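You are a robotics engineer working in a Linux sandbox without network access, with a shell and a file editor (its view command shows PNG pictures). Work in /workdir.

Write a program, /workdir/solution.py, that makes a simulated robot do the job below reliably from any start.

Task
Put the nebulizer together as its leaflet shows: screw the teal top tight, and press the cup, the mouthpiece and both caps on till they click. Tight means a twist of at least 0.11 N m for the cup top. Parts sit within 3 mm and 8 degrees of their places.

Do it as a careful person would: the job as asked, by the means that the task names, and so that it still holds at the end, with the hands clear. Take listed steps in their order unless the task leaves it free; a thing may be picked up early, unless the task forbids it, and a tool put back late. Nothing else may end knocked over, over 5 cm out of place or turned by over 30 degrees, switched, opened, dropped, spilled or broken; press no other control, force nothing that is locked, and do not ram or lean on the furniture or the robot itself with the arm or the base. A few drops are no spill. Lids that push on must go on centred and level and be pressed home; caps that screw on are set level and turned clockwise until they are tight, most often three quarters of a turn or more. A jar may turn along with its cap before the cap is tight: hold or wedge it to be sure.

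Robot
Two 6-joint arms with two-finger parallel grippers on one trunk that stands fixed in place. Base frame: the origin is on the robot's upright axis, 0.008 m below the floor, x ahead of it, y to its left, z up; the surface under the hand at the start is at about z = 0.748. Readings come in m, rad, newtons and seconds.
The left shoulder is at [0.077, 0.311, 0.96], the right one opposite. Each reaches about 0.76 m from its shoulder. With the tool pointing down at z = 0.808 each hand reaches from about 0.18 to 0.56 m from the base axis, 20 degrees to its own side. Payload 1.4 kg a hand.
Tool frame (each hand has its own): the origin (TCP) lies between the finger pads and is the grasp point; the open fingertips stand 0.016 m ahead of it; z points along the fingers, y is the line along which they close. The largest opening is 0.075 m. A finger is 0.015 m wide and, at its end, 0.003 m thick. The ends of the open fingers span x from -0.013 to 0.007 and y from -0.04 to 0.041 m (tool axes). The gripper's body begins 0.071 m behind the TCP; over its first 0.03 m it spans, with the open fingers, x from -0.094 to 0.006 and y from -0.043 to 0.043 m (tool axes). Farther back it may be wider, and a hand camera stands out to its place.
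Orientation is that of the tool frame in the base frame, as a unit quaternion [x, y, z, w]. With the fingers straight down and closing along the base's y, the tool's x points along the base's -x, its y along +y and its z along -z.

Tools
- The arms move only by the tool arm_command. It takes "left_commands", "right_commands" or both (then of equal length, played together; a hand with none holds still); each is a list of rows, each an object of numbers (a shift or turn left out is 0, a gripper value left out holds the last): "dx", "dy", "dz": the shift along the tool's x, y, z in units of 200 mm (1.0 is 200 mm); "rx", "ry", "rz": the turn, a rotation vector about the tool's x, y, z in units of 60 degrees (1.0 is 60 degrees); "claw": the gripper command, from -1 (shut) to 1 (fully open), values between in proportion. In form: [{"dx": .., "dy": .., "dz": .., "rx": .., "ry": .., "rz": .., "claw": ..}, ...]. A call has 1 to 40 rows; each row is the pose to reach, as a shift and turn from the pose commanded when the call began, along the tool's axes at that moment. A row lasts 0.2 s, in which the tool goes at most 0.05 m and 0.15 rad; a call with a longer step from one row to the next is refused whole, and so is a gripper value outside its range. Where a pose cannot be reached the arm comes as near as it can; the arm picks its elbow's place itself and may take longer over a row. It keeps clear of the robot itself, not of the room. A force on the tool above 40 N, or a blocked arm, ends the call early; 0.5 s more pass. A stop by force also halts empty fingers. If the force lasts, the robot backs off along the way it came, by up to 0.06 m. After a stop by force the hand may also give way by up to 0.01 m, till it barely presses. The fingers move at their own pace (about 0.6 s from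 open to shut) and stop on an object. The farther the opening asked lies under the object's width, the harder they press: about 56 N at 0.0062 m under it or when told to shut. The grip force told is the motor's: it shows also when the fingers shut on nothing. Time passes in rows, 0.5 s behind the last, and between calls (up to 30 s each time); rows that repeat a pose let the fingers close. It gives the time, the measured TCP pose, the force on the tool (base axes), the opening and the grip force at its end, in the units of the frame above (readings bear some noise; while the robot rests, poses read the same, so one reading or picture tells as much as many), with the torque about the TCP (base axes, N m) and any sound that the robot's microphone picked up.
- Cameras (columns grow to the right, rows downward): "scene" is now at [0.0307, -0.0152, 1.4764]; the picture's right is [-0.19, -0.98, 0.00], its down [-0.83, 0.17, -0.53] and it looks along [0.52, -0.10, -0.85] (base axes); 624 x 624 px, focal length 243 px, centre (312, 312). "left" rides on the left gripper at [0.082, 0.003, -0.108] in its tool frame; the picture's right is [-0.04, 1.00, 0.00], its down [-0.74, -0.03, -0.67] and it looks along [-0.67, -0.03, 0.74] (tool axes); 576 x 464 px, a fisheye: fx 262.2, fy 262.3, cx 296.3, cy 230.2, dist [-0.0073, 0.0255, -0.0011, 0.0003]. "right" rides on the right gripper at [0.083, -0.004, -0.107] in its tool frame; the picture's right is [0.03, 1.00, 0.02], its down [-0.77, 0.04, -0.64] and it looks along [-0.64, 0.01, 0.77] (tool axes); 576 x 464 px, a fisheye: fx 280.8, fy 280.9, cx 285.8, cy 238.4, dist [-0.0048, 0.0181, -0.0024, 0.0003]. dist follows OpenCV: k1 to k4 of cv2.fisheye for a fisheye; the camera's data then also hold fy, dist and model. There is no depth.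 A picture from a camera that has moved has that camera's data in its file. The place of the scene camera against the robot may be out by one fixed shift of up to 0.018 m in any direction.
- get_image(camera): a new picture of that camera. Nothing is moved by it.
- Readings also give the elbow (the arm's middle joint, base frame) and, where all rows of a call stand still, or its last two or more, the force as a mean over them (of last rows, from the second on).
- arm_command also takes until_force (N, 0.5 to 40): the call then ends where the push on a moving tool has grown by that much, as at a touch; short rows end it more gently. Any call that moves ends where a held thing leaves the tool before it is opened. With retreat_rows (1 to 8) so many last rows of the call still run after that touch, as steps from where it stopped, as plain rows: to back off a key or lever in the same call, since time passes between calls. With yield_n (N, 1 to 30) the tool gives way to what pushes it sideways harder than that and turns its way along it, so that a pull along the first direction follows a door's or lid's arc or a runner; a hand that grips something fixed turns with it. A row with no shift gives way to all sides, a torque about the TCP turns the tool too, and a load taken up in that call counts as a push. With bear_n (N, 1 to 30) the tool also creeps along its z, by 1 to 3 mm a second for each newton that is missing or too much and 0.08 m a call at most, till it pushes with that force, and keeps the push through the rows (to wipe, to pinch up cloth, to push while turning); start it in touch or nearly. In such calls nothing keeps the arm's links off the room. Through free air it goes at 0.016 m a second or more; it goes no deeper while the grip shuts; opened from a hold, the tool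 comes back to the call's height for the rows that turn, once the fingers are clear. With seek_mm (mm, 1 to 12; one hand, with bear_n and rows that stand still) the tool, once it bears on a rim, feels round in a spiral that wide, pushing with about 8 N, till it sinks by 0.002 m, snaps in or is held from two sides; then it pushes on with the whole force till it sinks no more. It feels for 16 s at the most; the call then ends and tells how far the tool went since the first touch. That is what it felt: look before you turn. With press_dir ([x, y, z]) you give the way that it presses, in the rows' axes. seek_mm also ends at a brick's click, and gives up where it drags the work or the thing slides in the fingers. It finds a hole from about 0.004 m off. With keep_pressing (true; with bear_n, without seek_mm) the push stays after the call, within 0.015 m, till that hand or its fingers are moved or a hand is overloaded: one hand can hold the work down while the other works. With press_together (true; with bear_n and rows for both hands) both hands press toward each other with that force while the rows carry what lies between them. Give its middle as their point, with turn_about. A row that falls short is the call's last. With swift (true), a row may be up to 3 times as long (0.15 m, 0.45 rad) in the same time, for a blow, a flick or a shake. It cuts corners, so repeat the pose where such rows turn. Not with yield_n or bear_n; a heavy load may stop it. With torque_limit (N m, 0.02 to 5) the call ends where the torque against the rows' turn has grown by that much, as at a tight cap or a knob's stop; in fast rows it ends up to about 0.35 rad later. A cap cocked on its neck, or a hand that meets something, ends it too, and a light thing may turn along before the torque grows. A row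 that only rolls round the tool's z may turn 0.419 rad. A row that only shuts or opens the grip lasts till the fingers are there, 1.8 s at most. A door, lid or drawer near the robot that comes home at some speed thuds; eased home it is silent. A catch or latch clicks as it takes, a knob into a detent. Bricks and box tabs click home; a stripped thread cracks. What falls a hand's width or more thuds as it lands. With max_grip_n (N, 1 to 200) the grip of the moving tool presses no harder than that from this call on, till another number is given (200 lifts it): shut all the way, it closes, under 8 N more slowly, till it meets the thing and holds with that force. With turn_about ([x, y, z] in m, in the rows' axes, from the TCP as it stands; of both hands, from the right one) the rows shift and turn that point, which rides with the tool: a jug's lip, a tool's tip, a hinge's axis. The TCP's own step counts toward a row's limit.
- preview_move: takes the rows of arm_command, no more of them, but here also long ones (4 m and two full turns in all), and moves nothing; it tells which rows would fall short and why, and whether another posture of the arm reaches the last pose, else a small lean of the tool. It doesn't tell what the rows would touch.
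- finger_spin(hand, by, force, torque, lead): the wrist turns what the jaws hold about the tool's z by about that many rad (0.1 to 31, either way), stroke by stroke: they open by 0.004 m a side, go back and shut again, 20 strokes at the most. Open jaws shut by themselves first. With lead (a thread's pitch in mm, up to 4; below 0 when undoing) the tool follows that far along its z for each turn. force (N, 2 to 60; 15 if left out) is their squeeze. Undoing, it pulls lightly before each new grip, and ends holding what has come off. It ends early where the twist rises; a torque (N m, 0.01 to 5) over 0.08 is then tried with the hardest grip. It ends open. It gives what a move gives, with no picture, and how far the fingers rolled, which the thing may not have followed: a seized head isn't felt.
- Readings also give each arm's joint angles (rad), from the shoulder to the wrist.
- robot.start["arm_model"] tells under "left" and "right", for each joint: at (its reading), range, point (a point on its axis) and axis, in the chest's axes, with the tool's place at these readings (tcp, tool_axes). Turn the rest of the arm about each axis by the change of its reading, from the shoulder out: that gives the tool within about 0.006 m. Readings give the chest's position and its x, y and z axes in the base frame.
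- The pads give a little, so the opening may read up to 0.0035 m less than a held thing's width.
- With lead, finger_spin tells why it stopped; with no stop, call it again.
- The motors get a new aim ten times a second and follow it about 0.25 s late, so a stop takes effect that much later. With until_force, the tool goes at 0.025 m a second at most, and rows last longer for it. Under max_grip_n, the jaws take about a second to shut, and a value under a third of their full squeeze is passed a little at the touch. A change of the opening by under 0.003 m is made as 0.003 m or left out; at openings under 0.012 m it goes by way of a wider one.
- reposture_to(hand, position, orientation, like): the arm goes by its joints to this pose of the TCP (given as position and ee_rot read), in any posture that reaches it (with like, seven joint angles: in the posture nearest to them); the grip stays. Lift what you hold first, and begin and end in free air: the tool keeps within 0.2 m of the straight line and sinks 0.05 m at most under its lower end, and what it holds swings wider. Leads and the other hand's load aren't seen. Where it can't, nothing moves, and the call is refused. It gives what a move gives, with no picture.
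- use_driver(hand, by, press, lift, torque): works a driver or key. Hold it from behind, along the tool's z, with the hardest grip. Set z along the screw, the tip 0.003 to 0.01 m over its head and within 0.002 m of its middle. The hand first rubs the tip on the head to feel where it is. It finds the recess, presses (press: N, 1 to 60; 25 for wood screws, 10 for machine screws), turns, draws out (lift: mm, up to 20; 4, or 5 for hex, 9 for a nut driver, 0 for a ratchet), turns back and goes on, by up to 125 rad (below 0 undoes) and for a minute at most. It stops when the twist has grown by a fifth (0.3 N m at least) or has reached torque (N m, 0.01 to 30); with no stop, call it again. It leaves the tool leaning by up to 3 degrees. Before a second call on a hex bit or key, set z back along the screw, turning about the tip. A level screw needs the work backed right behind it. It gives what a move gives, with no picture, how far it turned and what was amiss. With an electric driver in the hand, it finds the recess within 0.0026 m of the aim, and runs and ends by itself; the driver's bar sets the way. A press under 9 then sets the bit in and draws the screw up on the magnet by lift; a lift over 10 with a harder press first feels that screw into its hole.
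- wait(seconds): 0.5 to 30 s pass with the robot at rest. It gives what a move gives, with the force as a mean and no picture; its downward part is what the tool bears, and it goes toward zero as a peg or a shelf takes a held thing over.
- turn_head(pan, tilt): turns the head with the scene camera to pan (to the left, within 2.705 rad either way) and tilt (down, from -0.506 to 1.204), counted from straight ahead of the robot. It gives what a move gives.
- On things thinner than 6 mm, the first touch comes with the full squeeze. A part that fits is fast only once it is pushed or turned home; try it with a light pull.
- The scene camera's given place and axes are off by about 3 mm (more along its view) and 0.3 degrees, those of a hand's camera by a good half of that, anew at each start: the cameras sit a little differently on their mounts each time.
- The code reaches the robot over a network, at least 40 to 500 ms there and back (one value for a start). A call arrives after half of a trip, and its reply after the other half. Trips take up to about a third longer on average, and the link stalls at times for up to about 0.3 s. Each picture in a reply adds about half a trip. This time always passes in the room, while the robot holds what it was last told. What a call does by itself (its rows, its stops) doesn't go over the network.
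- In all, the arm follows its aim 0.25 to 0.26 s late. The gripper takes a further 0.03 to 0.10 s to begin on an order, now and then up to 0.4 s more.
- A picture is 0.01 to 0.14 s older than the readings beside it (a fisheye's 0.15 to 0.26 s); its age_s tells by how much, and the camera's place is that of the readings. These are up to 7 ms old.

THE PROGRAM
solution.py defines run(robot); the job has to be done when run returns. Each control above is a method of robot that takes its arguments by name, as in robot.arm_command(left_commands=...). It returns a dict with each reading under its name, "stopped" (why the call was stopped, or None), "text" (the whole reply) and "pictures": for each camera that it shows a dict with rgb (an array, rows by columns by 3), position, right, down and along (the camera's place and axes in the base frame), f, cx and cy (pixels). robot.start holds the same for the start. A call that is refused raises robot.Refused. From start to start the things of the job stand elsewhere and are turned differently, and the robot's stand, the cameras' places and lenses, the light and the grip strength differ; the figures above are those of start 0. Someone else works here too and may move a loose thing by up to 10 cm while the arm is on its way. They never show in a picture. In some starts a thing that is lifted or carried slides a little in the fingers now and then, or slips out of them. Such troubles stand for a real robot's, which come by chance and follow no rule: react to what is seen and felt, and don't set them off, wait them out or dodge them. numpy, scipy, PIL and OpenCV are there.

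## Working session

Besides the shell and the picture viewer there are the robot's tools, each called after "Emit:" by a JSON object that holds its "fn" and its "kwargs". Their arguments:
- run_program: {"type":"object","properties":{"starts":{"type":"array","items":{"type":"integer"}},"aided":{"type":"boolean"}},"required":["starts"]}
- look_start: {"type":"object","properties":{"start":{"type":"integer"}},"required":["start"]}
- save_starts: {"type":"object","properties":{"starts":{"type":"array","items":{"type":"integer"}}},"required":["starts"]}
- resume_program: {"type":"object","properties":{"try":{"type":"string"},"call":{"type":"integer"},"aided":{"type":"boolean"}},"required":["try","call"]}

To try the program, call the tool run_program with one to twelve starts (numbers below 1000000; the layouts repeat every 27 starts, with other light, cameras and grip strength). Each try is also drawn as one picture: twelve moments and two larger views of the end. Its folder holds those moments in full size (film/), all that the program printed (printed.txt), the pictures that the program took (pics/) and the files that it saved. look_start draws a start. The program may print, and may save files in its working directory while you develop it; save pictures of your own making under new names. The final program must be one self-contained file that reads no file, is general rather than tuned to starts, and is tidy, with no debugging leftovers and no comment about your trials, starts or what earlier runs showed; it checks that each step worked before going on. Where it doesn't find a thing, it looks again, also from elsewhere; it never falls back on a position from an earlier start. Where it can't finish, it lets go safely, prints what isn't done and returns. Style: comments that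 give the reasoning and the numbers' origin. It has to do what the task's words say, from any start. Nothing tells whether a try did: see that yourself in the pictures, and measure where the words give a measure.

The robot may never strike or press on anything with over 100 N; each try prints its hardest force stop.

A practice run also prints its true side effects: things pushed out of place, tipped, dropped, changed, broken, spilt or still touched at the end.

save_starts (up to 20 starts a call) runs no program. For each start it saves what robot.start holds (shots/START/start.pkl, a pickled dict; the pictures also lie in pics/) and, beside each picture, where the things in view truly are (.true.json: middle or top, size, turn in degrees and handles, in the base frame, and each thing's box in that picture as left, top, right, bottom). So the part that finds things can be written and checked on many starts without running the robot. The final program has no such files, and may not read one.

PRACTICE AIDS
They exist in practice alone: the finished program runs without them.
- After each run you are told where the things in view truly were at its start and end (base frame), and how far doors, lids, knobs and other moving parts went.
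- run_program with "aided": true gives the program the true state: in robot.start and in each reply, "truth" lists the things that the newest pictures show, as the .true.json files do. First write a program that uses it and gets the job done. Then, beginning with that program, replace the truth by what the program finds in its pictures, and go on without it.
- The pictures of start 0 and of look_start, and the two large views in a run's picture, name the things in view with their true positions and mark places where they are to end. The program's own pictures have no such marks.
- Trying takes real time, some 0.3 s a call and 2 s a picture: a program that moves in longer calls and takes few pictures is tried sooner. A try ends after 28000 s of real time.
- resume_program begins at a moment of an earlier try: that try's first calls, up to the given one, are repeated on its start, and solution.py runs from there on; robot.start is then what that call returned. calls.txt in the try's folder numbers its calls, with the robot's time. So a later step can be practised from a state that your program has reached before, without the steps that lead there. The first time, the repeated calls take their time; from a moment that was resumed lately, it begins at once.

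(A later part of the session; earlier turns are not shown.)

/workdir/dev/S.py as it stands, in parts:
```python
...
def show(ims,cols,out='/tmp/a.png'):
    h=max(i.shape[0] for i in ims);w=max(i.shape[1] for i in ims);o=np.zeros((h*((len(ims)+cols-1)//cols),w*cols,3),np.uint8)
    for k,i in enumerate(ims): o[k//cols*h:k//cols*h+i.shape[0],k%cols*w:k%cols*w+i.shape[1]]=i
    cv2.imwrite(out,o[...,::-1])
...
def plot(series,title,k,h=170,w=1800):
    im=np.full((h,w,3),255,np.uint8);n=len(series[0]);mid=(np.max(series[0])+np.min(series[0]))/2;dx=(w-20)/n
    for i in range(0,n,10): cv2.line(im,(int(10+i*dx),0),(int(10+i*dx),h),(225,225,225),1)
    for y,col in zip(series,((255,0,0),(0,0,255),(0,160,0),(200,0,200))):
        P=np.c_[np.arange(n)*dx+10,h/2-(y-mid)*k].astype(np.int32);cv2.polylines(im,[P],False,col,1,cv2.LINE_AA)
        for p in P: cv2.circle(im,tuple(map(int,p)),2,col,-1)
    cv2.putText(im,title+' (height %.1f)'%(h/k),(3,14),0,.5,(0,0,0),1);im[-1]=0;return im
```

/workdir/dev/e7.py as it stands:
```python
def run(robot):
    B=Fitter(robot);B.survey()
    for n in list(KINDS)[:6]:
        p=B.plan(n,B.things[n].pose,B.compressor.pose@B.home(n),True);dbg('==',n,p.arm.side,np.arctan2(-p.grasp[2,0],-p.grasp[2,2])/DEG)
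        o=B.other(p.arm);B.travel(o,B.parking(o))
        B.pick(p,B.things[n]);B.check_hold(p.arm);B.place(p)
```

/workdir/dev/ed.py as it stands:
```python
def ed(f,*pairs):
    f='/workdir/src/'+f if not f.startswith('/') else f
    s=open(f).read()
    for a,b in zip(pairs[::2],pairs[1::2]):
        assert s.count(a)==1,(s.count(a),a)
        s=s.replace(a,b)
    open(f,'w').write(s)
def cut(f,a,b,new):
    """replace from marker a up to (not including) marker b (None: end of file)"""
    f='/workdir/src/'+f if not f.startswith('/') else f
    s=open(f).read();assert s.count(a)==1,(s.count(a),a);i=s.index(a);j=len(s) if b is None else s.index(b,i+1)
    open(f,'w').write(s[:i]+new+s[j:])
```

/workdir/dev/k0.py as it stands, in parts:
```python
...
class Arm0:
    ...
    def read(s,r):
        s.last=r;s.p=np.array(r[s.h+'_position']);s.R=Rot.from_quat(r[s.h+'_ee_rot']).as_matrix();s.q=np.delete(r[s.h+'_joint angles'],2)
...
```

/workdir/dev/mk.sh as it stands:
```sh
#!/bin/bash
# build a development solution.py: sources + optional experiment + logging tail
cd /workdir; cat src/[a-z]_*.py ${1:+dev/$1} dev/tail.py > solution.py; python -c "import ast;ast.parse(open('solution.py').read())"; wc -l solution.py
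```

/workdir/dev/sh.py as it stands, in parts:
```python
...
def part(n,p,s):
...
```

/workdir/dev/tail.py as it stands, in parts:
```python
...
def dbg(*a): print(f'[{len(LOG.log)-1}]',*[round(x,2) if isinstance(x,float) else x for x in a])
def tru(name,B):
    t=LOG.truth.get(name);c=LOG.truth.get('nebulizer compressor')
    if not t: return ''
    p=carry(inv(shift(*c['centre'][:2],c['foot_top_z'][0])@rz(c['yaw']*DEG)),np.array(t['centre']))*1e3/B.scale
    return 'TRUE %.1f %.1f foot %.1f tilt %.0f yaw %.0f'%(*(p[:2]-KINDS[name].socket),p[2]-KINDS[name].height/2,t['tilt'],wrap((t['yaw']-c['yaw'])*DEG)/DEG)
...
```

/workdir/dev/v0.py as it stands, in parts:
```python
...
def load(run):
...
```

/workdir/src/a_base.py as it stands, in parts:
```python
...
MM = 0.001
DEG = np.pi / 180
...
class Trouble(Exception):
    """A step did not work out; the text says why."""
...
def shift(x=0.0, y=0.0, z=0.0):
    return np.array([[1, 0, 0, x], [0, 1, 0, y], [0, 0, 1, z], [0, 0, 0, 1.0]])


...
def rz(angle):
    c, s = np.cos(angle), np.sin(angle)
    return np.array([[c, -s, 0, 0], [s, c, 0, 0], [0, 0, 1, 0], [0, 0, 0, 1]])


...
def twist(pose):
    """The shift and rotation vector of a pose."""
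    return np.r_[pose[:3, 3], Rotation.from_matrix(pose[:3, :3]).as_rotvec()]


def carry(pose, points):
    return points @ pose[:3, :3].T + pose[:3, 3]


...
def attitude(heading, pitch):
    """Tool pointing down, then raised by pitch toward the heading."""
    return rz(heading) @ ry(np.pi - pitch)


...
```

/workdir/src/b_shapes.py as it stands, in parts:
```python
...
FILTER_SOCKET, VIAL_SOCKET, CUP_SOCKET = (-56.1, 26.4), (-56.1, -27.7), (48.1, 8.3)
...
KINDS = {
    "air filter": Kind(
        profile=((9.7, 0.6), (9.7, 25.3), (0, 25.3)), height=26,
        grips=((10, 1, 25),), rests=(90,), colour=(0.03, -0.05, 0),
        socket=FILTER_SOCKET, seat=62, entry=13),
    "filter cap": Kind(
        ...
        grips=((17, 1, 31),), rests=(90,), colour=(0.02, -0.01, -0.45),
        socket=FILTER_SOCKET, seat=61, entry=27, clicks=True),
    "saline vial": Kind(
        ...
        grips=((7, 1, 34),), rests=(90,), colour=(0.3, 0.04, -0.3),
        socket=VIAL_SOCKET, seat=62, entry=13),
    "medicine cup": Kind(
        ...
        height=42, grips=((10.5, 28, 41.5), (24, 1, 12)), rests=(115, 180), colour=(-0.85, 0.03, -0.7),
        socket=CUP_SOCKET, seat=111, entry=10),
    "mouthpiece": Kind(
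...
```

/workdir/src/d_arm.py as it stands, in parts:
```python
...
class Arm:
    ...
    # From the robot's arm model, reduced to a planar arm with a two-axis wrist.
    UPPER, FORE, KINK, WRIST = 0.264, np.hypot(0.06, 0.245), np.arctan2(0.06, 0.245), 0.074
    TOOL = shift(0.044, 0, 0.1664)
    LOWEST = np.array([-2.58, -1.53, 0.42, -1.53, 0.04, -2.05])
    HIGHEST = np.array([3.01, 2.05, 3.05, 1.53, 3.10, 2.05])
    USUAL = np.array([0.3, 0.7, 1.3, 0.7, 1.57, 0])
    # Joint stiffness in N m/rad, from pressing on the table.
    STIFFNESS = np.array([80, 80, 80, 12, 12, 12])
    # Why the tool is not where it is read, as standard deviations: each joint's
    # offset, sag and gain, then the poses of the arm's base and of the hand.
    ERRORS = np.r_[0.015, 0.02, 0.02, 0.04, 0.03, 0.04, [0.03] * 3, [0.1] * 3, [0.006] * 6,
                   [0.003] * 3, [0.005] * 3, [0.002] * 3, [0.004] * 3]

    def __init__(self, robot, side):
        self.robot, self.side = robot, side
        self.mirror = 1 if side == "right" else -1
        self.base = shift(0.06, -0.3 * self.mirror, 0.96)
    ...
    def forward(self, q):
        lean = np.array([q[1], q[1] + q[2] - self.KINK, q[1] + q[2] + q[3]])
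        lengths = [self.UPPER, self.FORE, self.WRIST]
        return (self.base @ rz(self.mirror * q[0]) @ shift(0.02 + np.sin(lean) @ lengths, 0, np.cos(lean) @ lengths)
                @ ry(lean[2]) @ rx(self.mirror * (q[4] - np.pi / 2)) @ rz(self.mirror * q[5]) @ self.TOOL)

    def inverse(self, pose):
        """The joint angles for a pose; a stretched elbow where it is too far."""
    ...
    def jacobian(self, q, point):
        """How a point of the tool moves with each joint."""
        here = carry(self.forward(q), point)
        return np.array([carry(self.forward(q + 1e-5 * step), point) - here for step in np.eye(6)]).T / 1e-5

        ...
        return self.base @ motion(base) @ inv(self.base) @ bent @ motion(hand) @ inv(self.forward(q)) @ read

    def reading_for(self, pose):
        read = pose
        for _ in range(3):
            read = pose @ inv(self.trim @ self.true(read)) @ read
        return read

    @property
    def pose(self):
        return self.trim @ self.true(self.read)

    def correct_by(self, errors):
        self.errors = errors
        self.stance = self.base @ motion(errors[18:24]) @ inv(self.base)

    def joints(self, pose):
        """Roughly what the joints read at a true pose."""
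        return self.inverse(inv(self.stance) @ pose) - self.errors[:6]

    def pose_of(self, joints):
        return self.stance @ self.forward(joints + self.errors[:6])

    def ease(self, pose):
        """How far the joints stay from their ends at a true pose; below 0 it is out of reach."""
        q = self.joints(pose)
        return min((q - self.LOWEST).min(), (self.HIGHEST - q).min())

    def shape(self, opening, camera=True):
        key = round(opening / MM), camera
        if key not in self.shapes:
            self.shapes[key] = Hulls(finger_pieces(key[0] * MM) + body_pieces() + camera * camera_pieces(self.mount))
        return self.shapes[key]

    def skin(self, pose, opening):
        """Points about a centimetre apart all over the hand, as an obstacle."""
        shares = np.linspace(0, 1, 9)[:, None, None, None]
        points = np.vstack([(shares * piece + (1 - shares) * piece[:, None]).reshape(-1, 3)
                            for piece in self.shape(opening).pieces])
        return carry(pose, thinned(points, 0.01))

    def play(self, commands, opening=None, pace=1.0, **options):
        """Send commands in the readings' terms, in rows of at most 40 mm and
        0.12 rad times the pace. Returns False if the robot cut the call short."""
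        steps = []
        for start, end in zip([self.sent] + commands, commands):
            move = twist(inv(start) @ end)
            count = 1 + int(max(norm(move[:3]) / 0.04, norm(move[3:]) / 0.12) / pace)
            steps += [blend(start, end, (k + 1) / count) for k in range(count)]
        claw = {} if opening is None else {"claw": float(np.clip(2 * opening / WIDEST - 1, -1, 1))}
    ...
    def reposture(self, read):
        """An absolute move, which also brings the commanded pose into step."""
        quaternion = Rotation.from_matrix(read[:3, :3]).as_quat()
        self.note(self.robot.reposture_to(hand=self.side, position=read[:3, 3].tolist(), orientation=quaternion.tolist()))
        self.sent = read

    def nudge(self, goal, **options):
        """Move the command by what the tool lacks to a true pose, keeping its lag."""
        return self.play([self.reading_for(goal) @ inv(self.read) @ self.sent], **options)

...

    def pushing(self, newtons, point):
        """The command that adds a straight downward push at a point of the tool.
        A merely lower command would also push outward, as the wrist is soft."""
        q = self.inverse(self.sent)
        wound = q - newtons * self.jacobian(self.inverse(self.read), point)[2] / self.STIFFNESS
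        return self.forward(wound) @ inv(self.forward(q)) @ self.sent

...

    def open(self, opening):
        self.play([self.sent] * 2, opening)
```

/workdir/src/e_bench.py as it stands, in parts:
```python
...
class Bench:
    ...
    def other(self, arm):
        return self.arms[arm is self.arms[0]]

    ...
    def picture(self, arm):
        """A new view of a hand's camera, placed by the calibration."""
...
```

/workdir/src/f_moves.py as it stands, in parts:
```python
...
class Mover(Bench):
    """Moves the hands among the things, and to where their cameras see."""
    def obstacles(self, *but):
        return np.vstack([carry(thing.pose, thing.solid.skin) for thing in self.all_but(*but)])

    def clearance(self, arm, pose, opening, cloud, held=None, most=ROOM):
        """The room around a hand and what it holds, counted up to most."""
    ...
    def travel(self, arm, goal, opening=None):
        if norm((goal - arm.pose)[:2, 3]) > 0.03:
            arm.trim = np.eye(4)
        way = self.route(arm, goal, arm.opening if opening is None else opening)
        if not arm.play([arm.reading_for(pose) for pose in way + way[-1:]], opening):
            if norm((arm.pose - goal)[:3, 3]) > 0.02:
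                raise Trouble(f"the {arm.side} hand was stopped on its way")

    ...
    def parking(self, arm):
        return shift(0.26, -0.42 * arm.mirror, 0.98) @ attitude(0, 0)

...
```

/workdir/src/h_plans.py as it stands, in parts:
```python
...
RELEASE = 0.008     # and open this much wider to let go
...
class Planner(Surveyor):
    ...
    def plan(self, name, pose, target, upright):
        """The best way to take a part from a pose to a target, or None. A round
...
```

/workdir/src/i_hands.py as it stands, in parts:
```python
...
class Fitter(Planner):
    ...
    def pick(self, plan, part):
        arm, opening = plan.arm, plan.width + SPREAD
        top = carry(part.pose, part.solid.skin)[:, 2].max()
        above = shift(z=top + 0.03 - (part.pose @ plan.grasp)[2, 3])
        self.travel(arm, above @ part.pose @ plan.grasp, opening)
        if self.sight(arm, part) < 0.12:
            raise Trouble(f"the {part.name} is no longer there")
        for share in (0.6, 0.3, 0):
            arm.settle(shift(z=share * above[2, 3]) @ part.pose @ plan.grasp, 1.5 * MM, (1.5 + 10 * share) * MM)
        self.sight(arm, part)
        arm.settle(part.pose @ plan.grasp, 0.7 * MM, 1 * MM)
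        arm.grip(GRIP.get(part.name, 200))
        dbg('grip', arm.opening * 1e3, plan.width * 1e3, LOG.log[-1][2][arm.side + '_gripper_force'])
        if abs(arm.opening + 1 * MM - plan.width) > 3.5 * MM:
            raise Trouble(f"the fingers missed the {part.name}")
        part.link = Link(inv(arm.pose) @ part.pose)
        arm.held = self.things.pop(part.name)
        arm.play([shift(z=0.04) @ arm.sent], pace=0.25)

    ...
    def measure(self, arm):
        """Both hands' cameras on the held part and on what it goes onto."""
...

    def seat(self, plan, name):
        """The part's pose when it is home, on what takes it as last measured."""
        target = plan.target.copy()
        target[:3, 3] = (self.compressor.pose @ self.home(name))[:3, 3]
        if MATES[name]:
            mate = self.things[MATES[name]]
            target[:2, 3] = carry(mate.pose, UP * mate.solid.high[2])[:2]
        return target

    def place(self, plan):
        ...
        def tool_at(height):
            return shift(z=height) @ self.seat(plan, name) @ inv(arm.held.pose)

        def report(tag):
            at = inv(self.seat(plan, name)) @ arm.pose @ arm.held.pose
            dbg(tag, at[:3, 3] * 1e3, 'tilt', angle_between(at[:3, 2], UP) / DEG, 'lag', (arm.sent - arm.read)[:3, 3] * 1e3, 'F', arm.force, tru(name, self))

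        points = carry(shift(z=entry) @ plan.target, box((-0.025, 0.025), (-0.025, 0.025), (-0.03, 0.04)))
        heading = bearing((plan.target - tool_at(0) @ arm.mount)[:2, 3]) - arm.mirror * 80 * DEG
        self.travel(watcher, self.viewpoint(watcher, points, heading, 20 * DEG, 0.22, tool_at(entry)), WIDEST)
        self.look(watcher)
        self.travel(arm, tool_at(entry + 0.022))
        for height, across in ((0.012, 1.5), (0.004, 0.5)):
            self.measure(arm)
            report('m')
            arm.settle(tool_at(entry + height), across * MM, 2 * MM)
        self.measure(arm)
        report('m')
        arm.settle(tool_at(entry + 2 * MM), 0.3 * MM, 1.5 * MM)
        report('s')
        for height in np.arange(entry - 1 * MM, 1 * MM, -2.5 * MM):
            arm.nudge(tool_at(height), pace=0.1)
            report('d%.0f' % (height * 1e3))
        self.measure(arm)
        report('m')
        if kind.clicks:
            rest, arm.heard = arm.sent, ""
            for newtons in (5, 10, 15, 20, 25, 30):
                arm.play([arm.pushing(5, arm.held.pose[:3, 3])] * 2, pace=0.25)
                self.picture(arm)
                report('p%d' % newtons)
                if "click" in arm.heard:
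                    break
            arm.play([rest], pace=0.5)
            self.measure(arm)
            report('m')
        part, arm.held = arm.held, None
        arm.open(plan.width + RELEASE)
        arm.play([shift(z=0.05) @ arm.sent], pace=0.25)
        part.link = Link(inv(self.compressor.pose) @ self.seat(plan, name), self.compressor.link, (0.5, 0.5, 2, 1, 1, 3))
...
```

View /tmp/a.png

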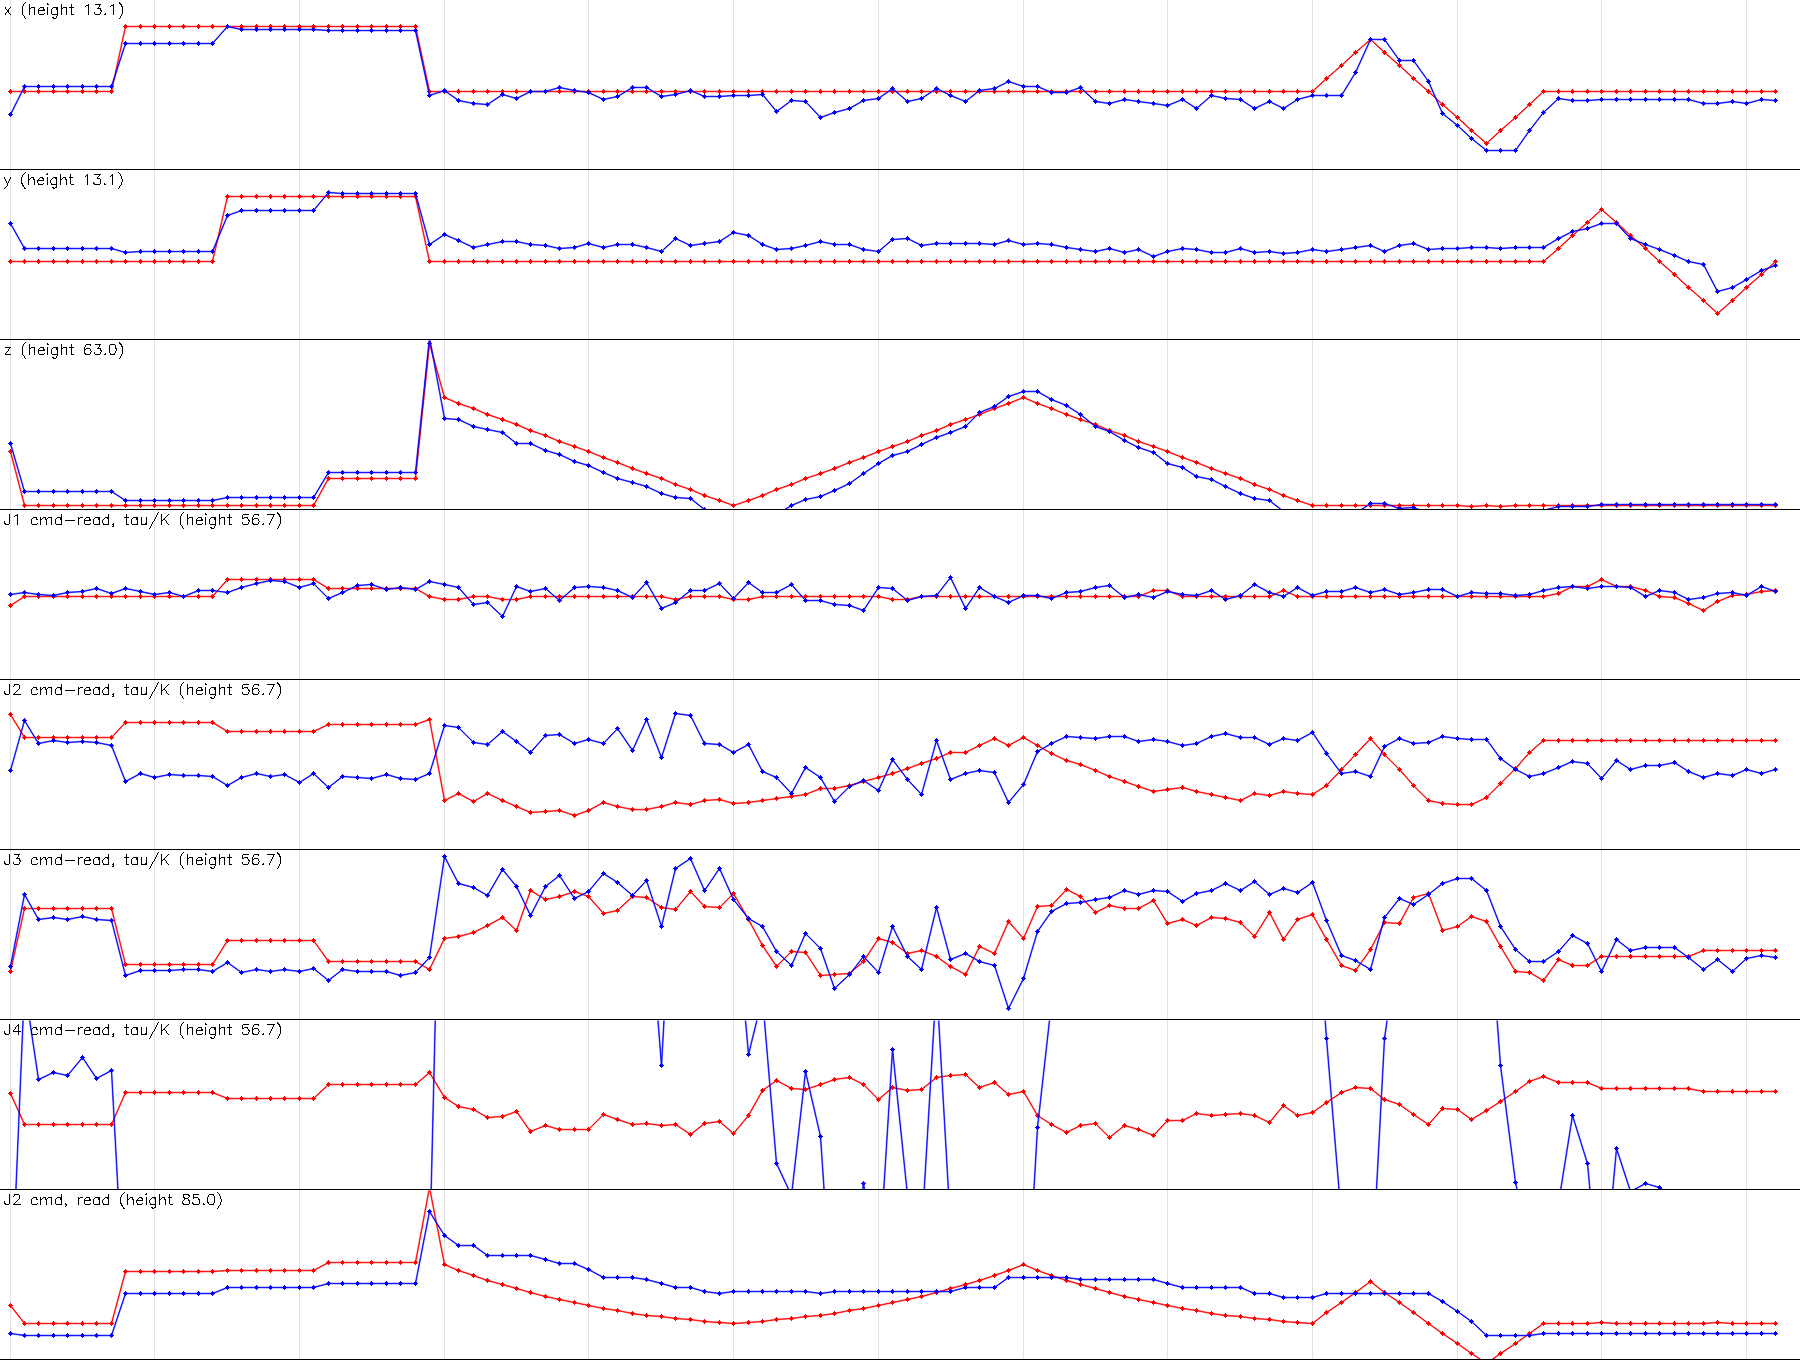

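```bash
cd /workdir && cat > dev/e6.py <<'EOF'
def run(robot):
    B=Mover(robot);a=B.arms[1];D=[]
    a.reposture(B.parking(a))
    P=shift(.53,-.3,.87)@attitude(0,.35)
    a.play([shift(z=.1)@P,P,P]);q=a.inverse(P)
    for j in range(5):
        for s in [1]*16+[-1]*24+[1]*8:
            q[j]+=s*(.7,2,1.5,1.5,1.5)[j]*1e-3;a.play([a.forward(q)]);D.append(np.r_[(a.sent-P)[:3,3]*1e3,(a.read-P)[:3,3]*1e3])
    np.save('D.npy',D)
EOF
dev/mk.sh e6.py
```

```text
1526 solution.py
```

Emit:
{"fn": "run_program", "kwargs": {"starts": [34]}}

```text
start 34: the program ran to its end; ended at 207 s after 242 calls; force stops 0; side effects: none; picture: runs/014_start34/film.png
truly, at the start (base frame, m): nebulizer compressor middle [0.503, -0.004, 0.789], turned -82.0 degrees; air filter middle [0.427, 0.236, 0.766], turned -142.0 degrees; saline vial middle [0.514, 0.27, 0.778], turned 85.0 degrees; mist baffle middle [0.491, 0.202, 0.776], turned -53.0 degrees; filter cap middle [0.477, 0.282, 0.769], turned 114.0 degrees; medicine cup middle [0.456, -0.196, 0.781], turned 88.0 degrees; cup top middle [0.48, -0.256, 0.774], turned 83.0 degrees; mouthpiece middle [0.55, -0.239, 0.767], turned -92.0 degrees; valve cap middle [0.563, -0.157, 0.761], turned 131.0 degrees; nebulizer filter tray middle [0.473, 0.234, 0.759], turned -97.0 degrees; nebulizer cup tray middle [0.517, -0.228, 0.76], turned -84.0 degrees
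truly, at the end (base frame, m): nebulizer compressor middle [0.503, -0.004, 0.789], turned -82.0 degrees; air filter middle [0.427, 0.236, 0.766], turned -142.0 degrees; saline vial middle [0.514, 0.27, 0.778], turned 85.0 degrees; mist baffle middle [0.491, 0.202, 0.776], turned -53.0 degrees; filter cap middle [0.477, 0.282, 0.769], turned 114.0 degrees; medicine cup middle [0.456, -0.196, 0.781], turned 88.0 degrees; cup top middle [0.48, -0.256, 0.774], turned 83.0 degrees; mouthpiece middle [0.55, -0.239, 0.767], turned -92.0 degrees; valve cap middle [0.563, -0.157, 0.761], turned 131.0 degrees; nebulizer cup tray middle [0.517, -0.228, 0.76], turned -84.0 degrees; folded blue pajama top middle [0.806, -0.462, 0.781], turned -84.0 degrees; folded blue pajama top middle [0.815, -0.457, 0.76], turned -87.0 degrees; nebulizer filter tray middle [0.473, 0.234, 0.759], turned -97.0 degrees; nebulizer leaflet middle [0.739, 0.057, 0.882], turned -77.0 degrees
```

```bash
cd /workdir && cat > /tmp/v.py <<'EOF'
exec(open('/workdir/dev/S.py').read())
D=np.load('/workdir/runs/014_start34/D.npy')
show([plot([D[:,j],D[:,3+j]],'xyz'[j],(20,20,9)[j],300) for j in range(3)],1)
EOF
python /tmp/v.py
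```

```text
(no output)
```

View /tmp/a.png

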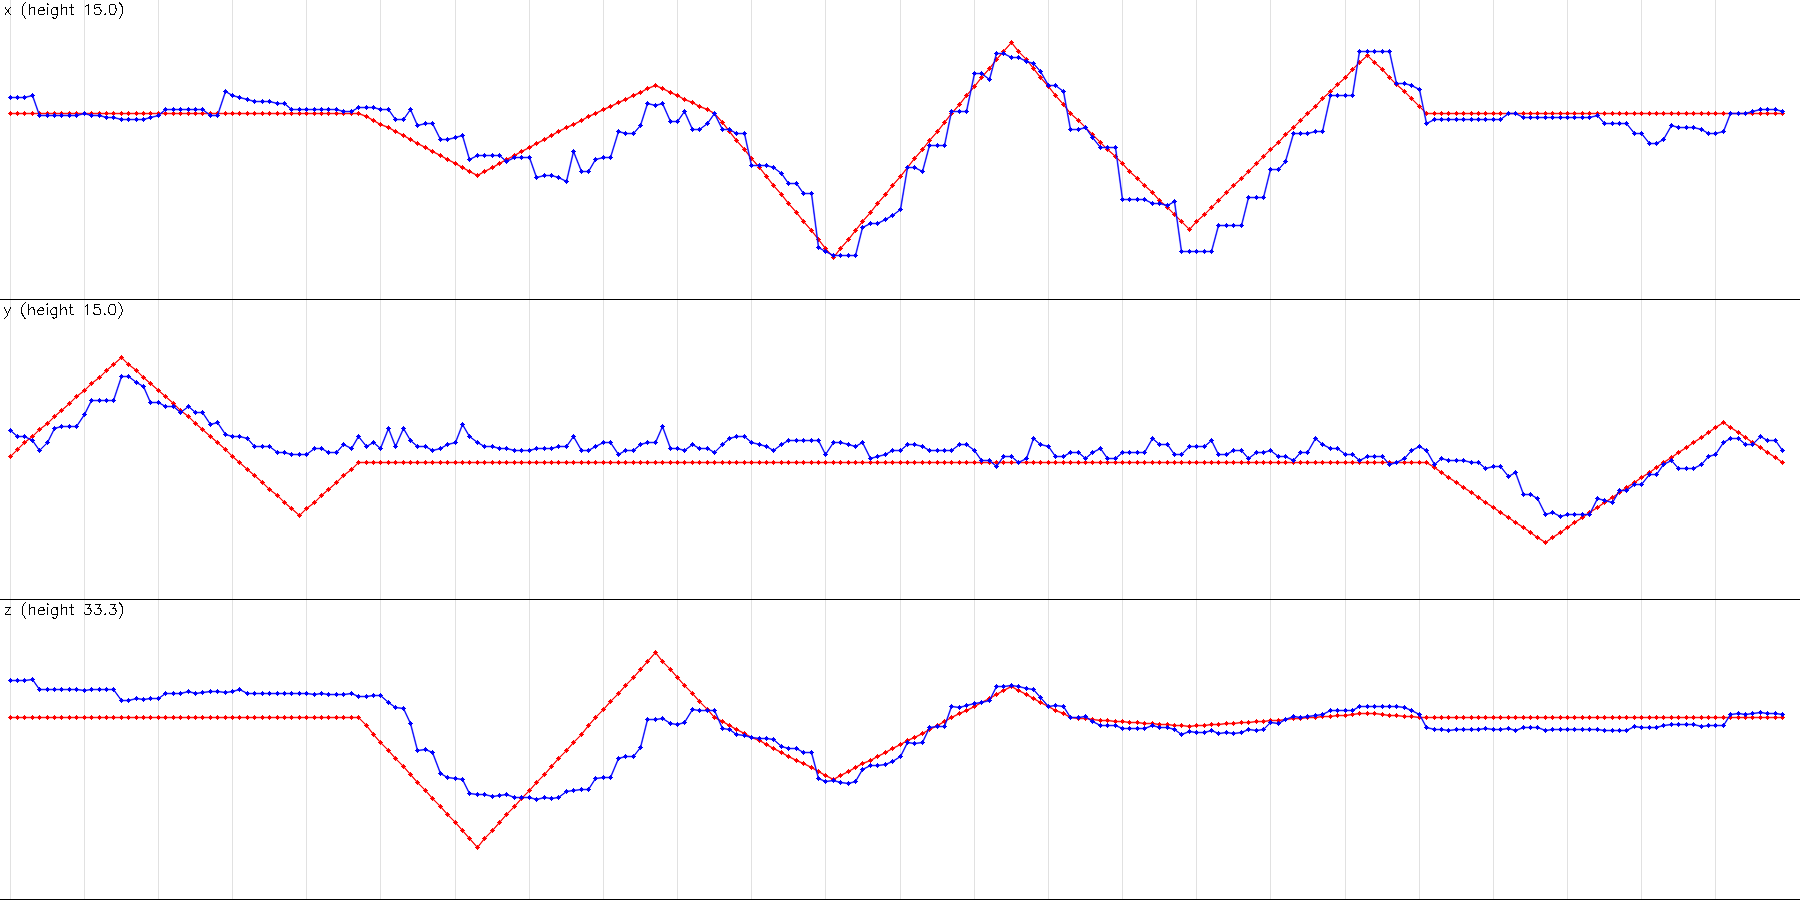

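```bash
cd /workdir && cat > /tmp/p.py <<'EOF'
exec(open('/workdir/dev/ed.py').read())
cut('d_arm.py','    def nudge(self, goal','    def pushing(','''    @property
    def point(self):
        """What has to arrive, in the tool's axes: the foot of a held part, or else the TCP."""
        return self.held.pose[:3, 3] if self.held else np.zeros(3)

    def miss(self, goal):
        return carry(goal, self.point) - carry(self.pose, self.point)

    def wound(self, angles):
        """The last command with its joints turned further by these angles."""
        q = self.inverse(self.sent)
        return self.forward(q + angles) @ inv(self.forward(q)) @ self.sent

    def sidestep(self, across):
        """The command for a small level shift. The wrist does most of it: the
        big joints stick, and have play that their readings do not show."""
        slope = self.jacobian(self.inverse(self.read), self.point) * self.NIMBLE
        return self.wound(self.NIMBLE * (np.linalg.pinv(slope) @ np.r_[across, 0]))

    def settle(self, goal, across=1.0 * MM, upright=1.5 * MM, tries=10):
        """Friction leaves the tool off its command, so correct until it is there."""
        for _ in range(tries):
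            miss = self.miss(goal)
            if norm(miss[:2]) > 4 * MM or norm(twist(inv(goal) @ self.pose)[3:]) > 2 * DEG:
                command = shift(z=-0.3 * miss[2]) @ self.reading_for(goal) @ inv(self.read) @ self.sent
            elif norm(miss[:2]) > across or abs(miss[2]) > upright:
                command = shift(z=0.7 * miss[2] * (abs(miss[2]) > upright)) @ self.sidestep(0.8 * miss[:2])
            else:
                return
            # Free of contact the tool trails by 10 mm at the most.
            if norm((self.sent - self.read)[:3, 3]) > 0.02 or not self.play([command], pace=0.2):
                raise Trouble(f"the {self.side} hand is held up by something")

''')
ed('d_arm.py','''    # Why the tool''','''    NIMBLE = np.array([0.2, 0.5, 0.5, 1, 1, 0.3])
    # Why the tool''')
cut('d_arm.py','    def pushing(','    def open(','''    def pushing(self, newtons):
        """The command that adds a straight downward push. A merely lower
        command would also push outward, as the wrist is soft."""
        return self.wound(-newtons * self.jacobian(self.inverse(self.read), self.point)[2] / self.STIFFNESS)

    def grip(self, newtons):
        self.play([self.sent] * 5, 0.0, max_grip_n=float(newtons))

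''')
ed('b_shapes.py','socket=FILTER_SOCKET, seat=62, entry=13','socket=FILTER_SOCKET, seat=61, entry=13.5','seat=61, entry=27','seat=61, entry=26','socket=VIAL_SOCKET, seat=62, entry=13','socket=VIAL_SOCKET, seat=61, entry=13.5','seat=111, entry=10','seat=115.5, entry=5.5')
ed('i_hands.py','if abs(arm.opening + 1 * MM - plan.width) > 3.5 * MM:','if not 0.65 * plan.width < arm.opening < plan.width + 2 * MM:',
'arm.settle(part.pose @ plan.grasp, 0.7 * MM, 1 * MM)','arm.settle(part.pose @ plan.grasp, 1 * MM, 1 * MM)',
'''    def seat(self''','''    def lower(self, arm, goal, entry, report):
        """Let the held part down into its place. Where it stands on the rim, rub
        it about with a push of a newton or two until it drops in."""
        stalled, rubs = 0.0, 0
        for _ in range(40):
            miss = arm.miss(goal)
            height = -miss[2]
            report('d %.1f' % (stalled * 1e3))
            if height < 1.5 * MM:
                return True
            if stalled > 8 * MM:
                if height < 3 * MM or rubs == 3:
                    return height < 3 * MM
                rubs += 1
                turns = np.linspace(0, 6 * np.pi, 30)
                circles = (1.5 + rubs) * MM * np.sin(turns / 6)[:, None] * np.c_[np.cos(turns), np.sin(turns)]
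                arm.play([arm.sidestep(miss[:2] + circle) for circle in circles])
                step = 0.0
            else:
                near_rim = abs(height - entry - 1.5 * MM) < 2.5 * MM
                step = 0.0 if near_rim and norm(miss[:2]) > 1.0 * MM else 2 * MM if height > entry - 3 * MM else min(4 * MM, height)
                arm.play([shift(z=-step) @ arm.sidestep(0.7 * miss[:2] * (norm(miss[:2]) > 0.4 * MM))])
            stalled = max(0.0, stalled + step - 1.3 * (height + arm.miss(goal)[2]))
        return False

    def screw(self, plan, goal, report):
        arm, axis = plan.arm, shift(*carry(goal, plan.arm.point))
        cloud = self.obstacles()
        about = lambda a: axis @ rz(a * DEG) @ inv(axis)
        ok = lambda a: arm.ease(about(a) @ goal) > 0.25 and self.clearance(arm, about(a) @ goal, plan.width + RELEASE, cloud) > 8 * MM
        lo, hi = (max(itertools.takewhile(ok, range(0, 100 * s, 10 * s)), key=abs, default=0) for s in (-1, 1))
        w = self.other(arm)
        self.travel(w, self.parking(w))
        dbg('range', lo, hi)
        at, total = 0, 0
        while total < 700:
            arm.grip(20)
            push = arm.pushing(3) @ inv(arm.sent)
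            for at in range(at - 20, lo - 1, -20):
                arm.play([push @ arm.reading_for(about(a) @ goal) for a in (at + 15, at + 10, at + 5, at, at, at)])
                r = LOG.log[-1][2]
                total += 20
                self.picture(arm)
                dbg(total, at, arm.miss(about(at) @ goal) * 1e3, 'Tz', r[arm.side + '_torque'][2], 'lag %.1f' % (1e3 * (arm.inverse(arm.sent) - arm.inverse(arm.read))[5]), tru('cup top', self), 'cup', LOG.truth['medicine cup']['yaw'], LOG.truth['nebulizer compressor']['yaw'])
            if total >= 700: break
            arm.play([arm.reading_for(about(at) @ goal)])
            arm.open(plan.width + 0.014)
            arm.play([arm.reading_for(shift(z=0.004) @ about(a) @ goal) for a in range(at, hi + 1, 5)])
            at = hi
            arm.settle(about(at) @ goal)

    def seat(self''')
cut('i_hands.py','''        for height, across in ((0.012''','''        if kind.clicks:''','''        for height, across in ((0.012, 1.5), (0.005, 0.8)):
            self.measure(arm)
            arm.settle(tool_at(entry + height), across * MM, 2.5 * MM)
        self.measure(arm)
        if not self.lower(arm, tool_at(0), entry, report):
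            dbg('LOWER FAILED')
        if name == 'cup top':
            self.screw(plan, tool_at(0), report)
''')
ed('i_hands.py','arm.pushing(5, arm.held.pose[:3, 3])','arm.pushing(5)','"click" in arm.heard','"snap" in arm.heard')
ed('/workdir/dev/e7.py','list(KINDS)[:6]','KINDS')
EOF
python /tmp/p.py; dev/mk.sh e7.py
```

```text
1586 solution.py
```

Emit:
{"fn": "run_program", "kwargs": {"starts": [15,34,44], "aided": true}}

```text
start 15: the program ran to its end; ended at 130 s after 56 calls; force stops 0; side effects: neb filter is still touched; picture: runs/015_start15/film.png
truly, at the start (base frame, m): nebulizer compressor middle [0.548, 0.054, 0.785], turned -68.0 degrees; air filter middle [0.451, 0.233, 0.761], turned 168.0 degrees; saline vial middle [0.508, 0.346, 0.774], turned -2.0 degrees; mist baffle middle [0.499, 0.25, 0.772], turned -55.0 degrees; filter cap middle [0.534, 0.286, 0.764], turned 103.0 degrees; medicine cup middle [0.503, -0.143, 0.778], turned -139.0 degrees; cup top middle [0.531, -0.331, 0.765], turned -40.0 degrees; mouthpiece middle [0.581, -0.201, 0.773], turned -176.0 degrees; valve cap middle [0.558, -0.138, 0.756], turned 130.0 degrees; nebulizer filter tray middle [0.478, 0.289, 0.753], turned -100.0 degrees; nebulizer cup tray middle [0.541, -0.184, 0.755], turned -86.0 degrees
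truly, at the end (base frame, m): nebulizer compressor middle [0.548, 0.054, 0.785], turned -68.0 degrees; air filter middle [0.556, 0.147, 0.856], turned 162.0 degrees; saline vial middle [0.508, 0.346, 0.774], turned -2.0 degrees; mist baffle middle [0.499, 0.25, 0.772], turned -55.0 degrees; filter cap middle [0.534, 0.286, 0.764], turned 103.0 degrees; medicine cup middle [0.503, -0.143, 0.778], turned -139.0 degrees; cup top middle [0.531, -0.331, 0.765], turned -40.0 degrees; mouthpiece middle [0.581, -0.201, 0.773], turned -176.0 degrees; valve cap middle [0.558, -0.138, 0.756], turned 130.0 degrees; nebulizer filter tray middle [0.478, 0.289, 0.753], turned -100.0 degrees; nebulizer leaflet middle [0.804, 0.056, 0.877], turned -90.0 degrees; nebulizer cup tray middle [0.541, -0.184, 0.755], turned -86.0 degrees; grey wash basket middle [0.734, 0.516, 0.797], turned -95.0 degrees; red pajama top middle [0.743, 0.525, 0.768], its own corners (two of the hem, then the upper outer ends) [[0.695, 0.497, 0.749], [0.747, 0.532, 0.747], [0.782, 0.467, 0.747], [0.688, 0.635, 0.747]], the middle of its top edge [0.785, 0.565, 0.748], 22% lying open

start 34: the program ran to its end; ended at 363 s after 278 calls; force stops 0; side effects: neb baffle is still touched; picture: runs/015_start34/film.png
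truly, at the start (base frame, m): nebulizer compressor middle [0.503, -0.004, 0.789], turned -82.0 degrees; air filter middle [0.427, 0.236, 0.766], turned -142.0 degrees; saline vial middle [0.514, 0.27, 0.778], turned 85.0 degrees; mist baffle middle [0.491, 0.202, 0.776], turned -53.0 degrees; filter cap middle [0.477, 0.282, 0.769], turned 114.0 degrees; medicine cup middle [0.456, -0.196, 0.781], turned 88.0 degrees; cup top middle [0.48, -0.256, 0.774], turned 83.0 degrees; mouthpiece middle [0.55, -0.239, 0.767], turned -92.0 degrees; valve cap middle [0.563, -0.157, 0.761], turned 131.0 degrees; nebulizer filter tray middle [0.473, 0.234, 0.759], turned -97.0 degrees; nebulizer cup tray middle [0.517, -0.228, 0.76], turned -84.0 degrees
truly, at the end (base frame, m): nebulizer compressor middle [0.503, -0.004, 0.789], turned -82.0 degrees; saline vial middle [0.469, 0.046, 0.834], turned 47.0 degrees; mist baffle middle [0.484, 0.204, 0.804], turned -52.0 degrees; filter cap middle [0.521, 0.054, 0.825], turned 92.0 degrees; medicine cup middle [0.517, -0.049, 0.841], turned 99.0 degrees; cup top middle [0.479, -0.256, 0.774], turned 83.0 degrees; mouthpiece middle [0.549, -0.239, 0.767], turned -91.0 degrees; valve cap middle [0.562, -0.157, 0.761], turned 131.0 degrees; nebulizer filter tray middle [0.471, 0.234, 0.759], turned -97.0 degrees; nebulizer cup tray middle [0.516, -0.229, 0.76], turned -83.0 degrees; nebulizer leaflet middle [0.739, 0.057, 0.882], turned -77.0 degrees; red pajama top middle [0.736, 0.48, 0.773], its own corners (two of the hem, then the upper outer ends) [[0.687, 0.453, 0.755], [0.74, 0.486, 0.753], [0.774, 0.421, 0.753], [0.684, 0.591, 0.753]], the middle of its top edge [0.779, 0.518, 0.754], 22% lying open; grey wash basket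 middle [0.734, 0.49, 0.804], turned -86.0 degrees

start 44: the program ran to its end; ended at 638 s after 463 calls; force stops 0; side effects: none; picture: runs/015_start44/film.png
truly, at the start (base frame, m): nebulizer compressor middle [0.508, -0.014, 0.786], turned -99.0 degrees; air filter middle [0.501, 0.184, 0.761], turned -88.0 degrees; saline vial middle [0.509, 0.329, 0.77], turned 86.0 degrees; mist baffle middle [0.579, 0.231, 0.772], turned 150.0 degrees; filter cap middle [0.499, 0.291, 0.764], turned 65.0 degrees; medicine cup middle [0.422, -0.149, 0.777], turned -51.0 degrees; cup top middle [0.44, -0.345, 0.765], turned -24.0 degrees; mouthpiece middle [0.5, -0.25, 0.774], turned 169.0 degrees; valve cap middle [0.509, -0.179, 0.756], turned 155.0 degrees; nebulizer cup tray middle [0.464, -0.222, 0.754], turned -101.0 degrees; nebulizer filter tray middle [0.538, 0.231, 0.752], turned -88.0 degrees
truly, at the end (base frame, m): nebulizer compressor middle [0.508, -0.014, 0.786], turned -99.0 degrees; saline vial middle [0.488, 0.05, 0.835], turned 65.0 degrees; mist baffle middle [0.508, -0.065, 0.861], turned 112.0 degrees; filter cap middle [0.545, 0.041, 0.825], turned -2.0 degrees; medicine cup middle [0.508, -0.066, 0.843], turned -62.0 degrees; cup top middle [0.508, -0.066, 0.886], turned -10.0 degrees; mouthpiece middle [0.5, -0.251, 0.773], turned 170.0 degrees; valve cap middle [0.509, -0.18, 0.756], turned 155.0 degrees; nebulizer cup tray middle [0.464, -0.222, 0.754], turned -101.0 degrees; nebulizer leaflet middle [0.759, -0.066, 0.875], turned -113.0 degrees; nebulizer filter tray middle [0.538, 0.231, 0.752], turned -88.0 degrees
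```

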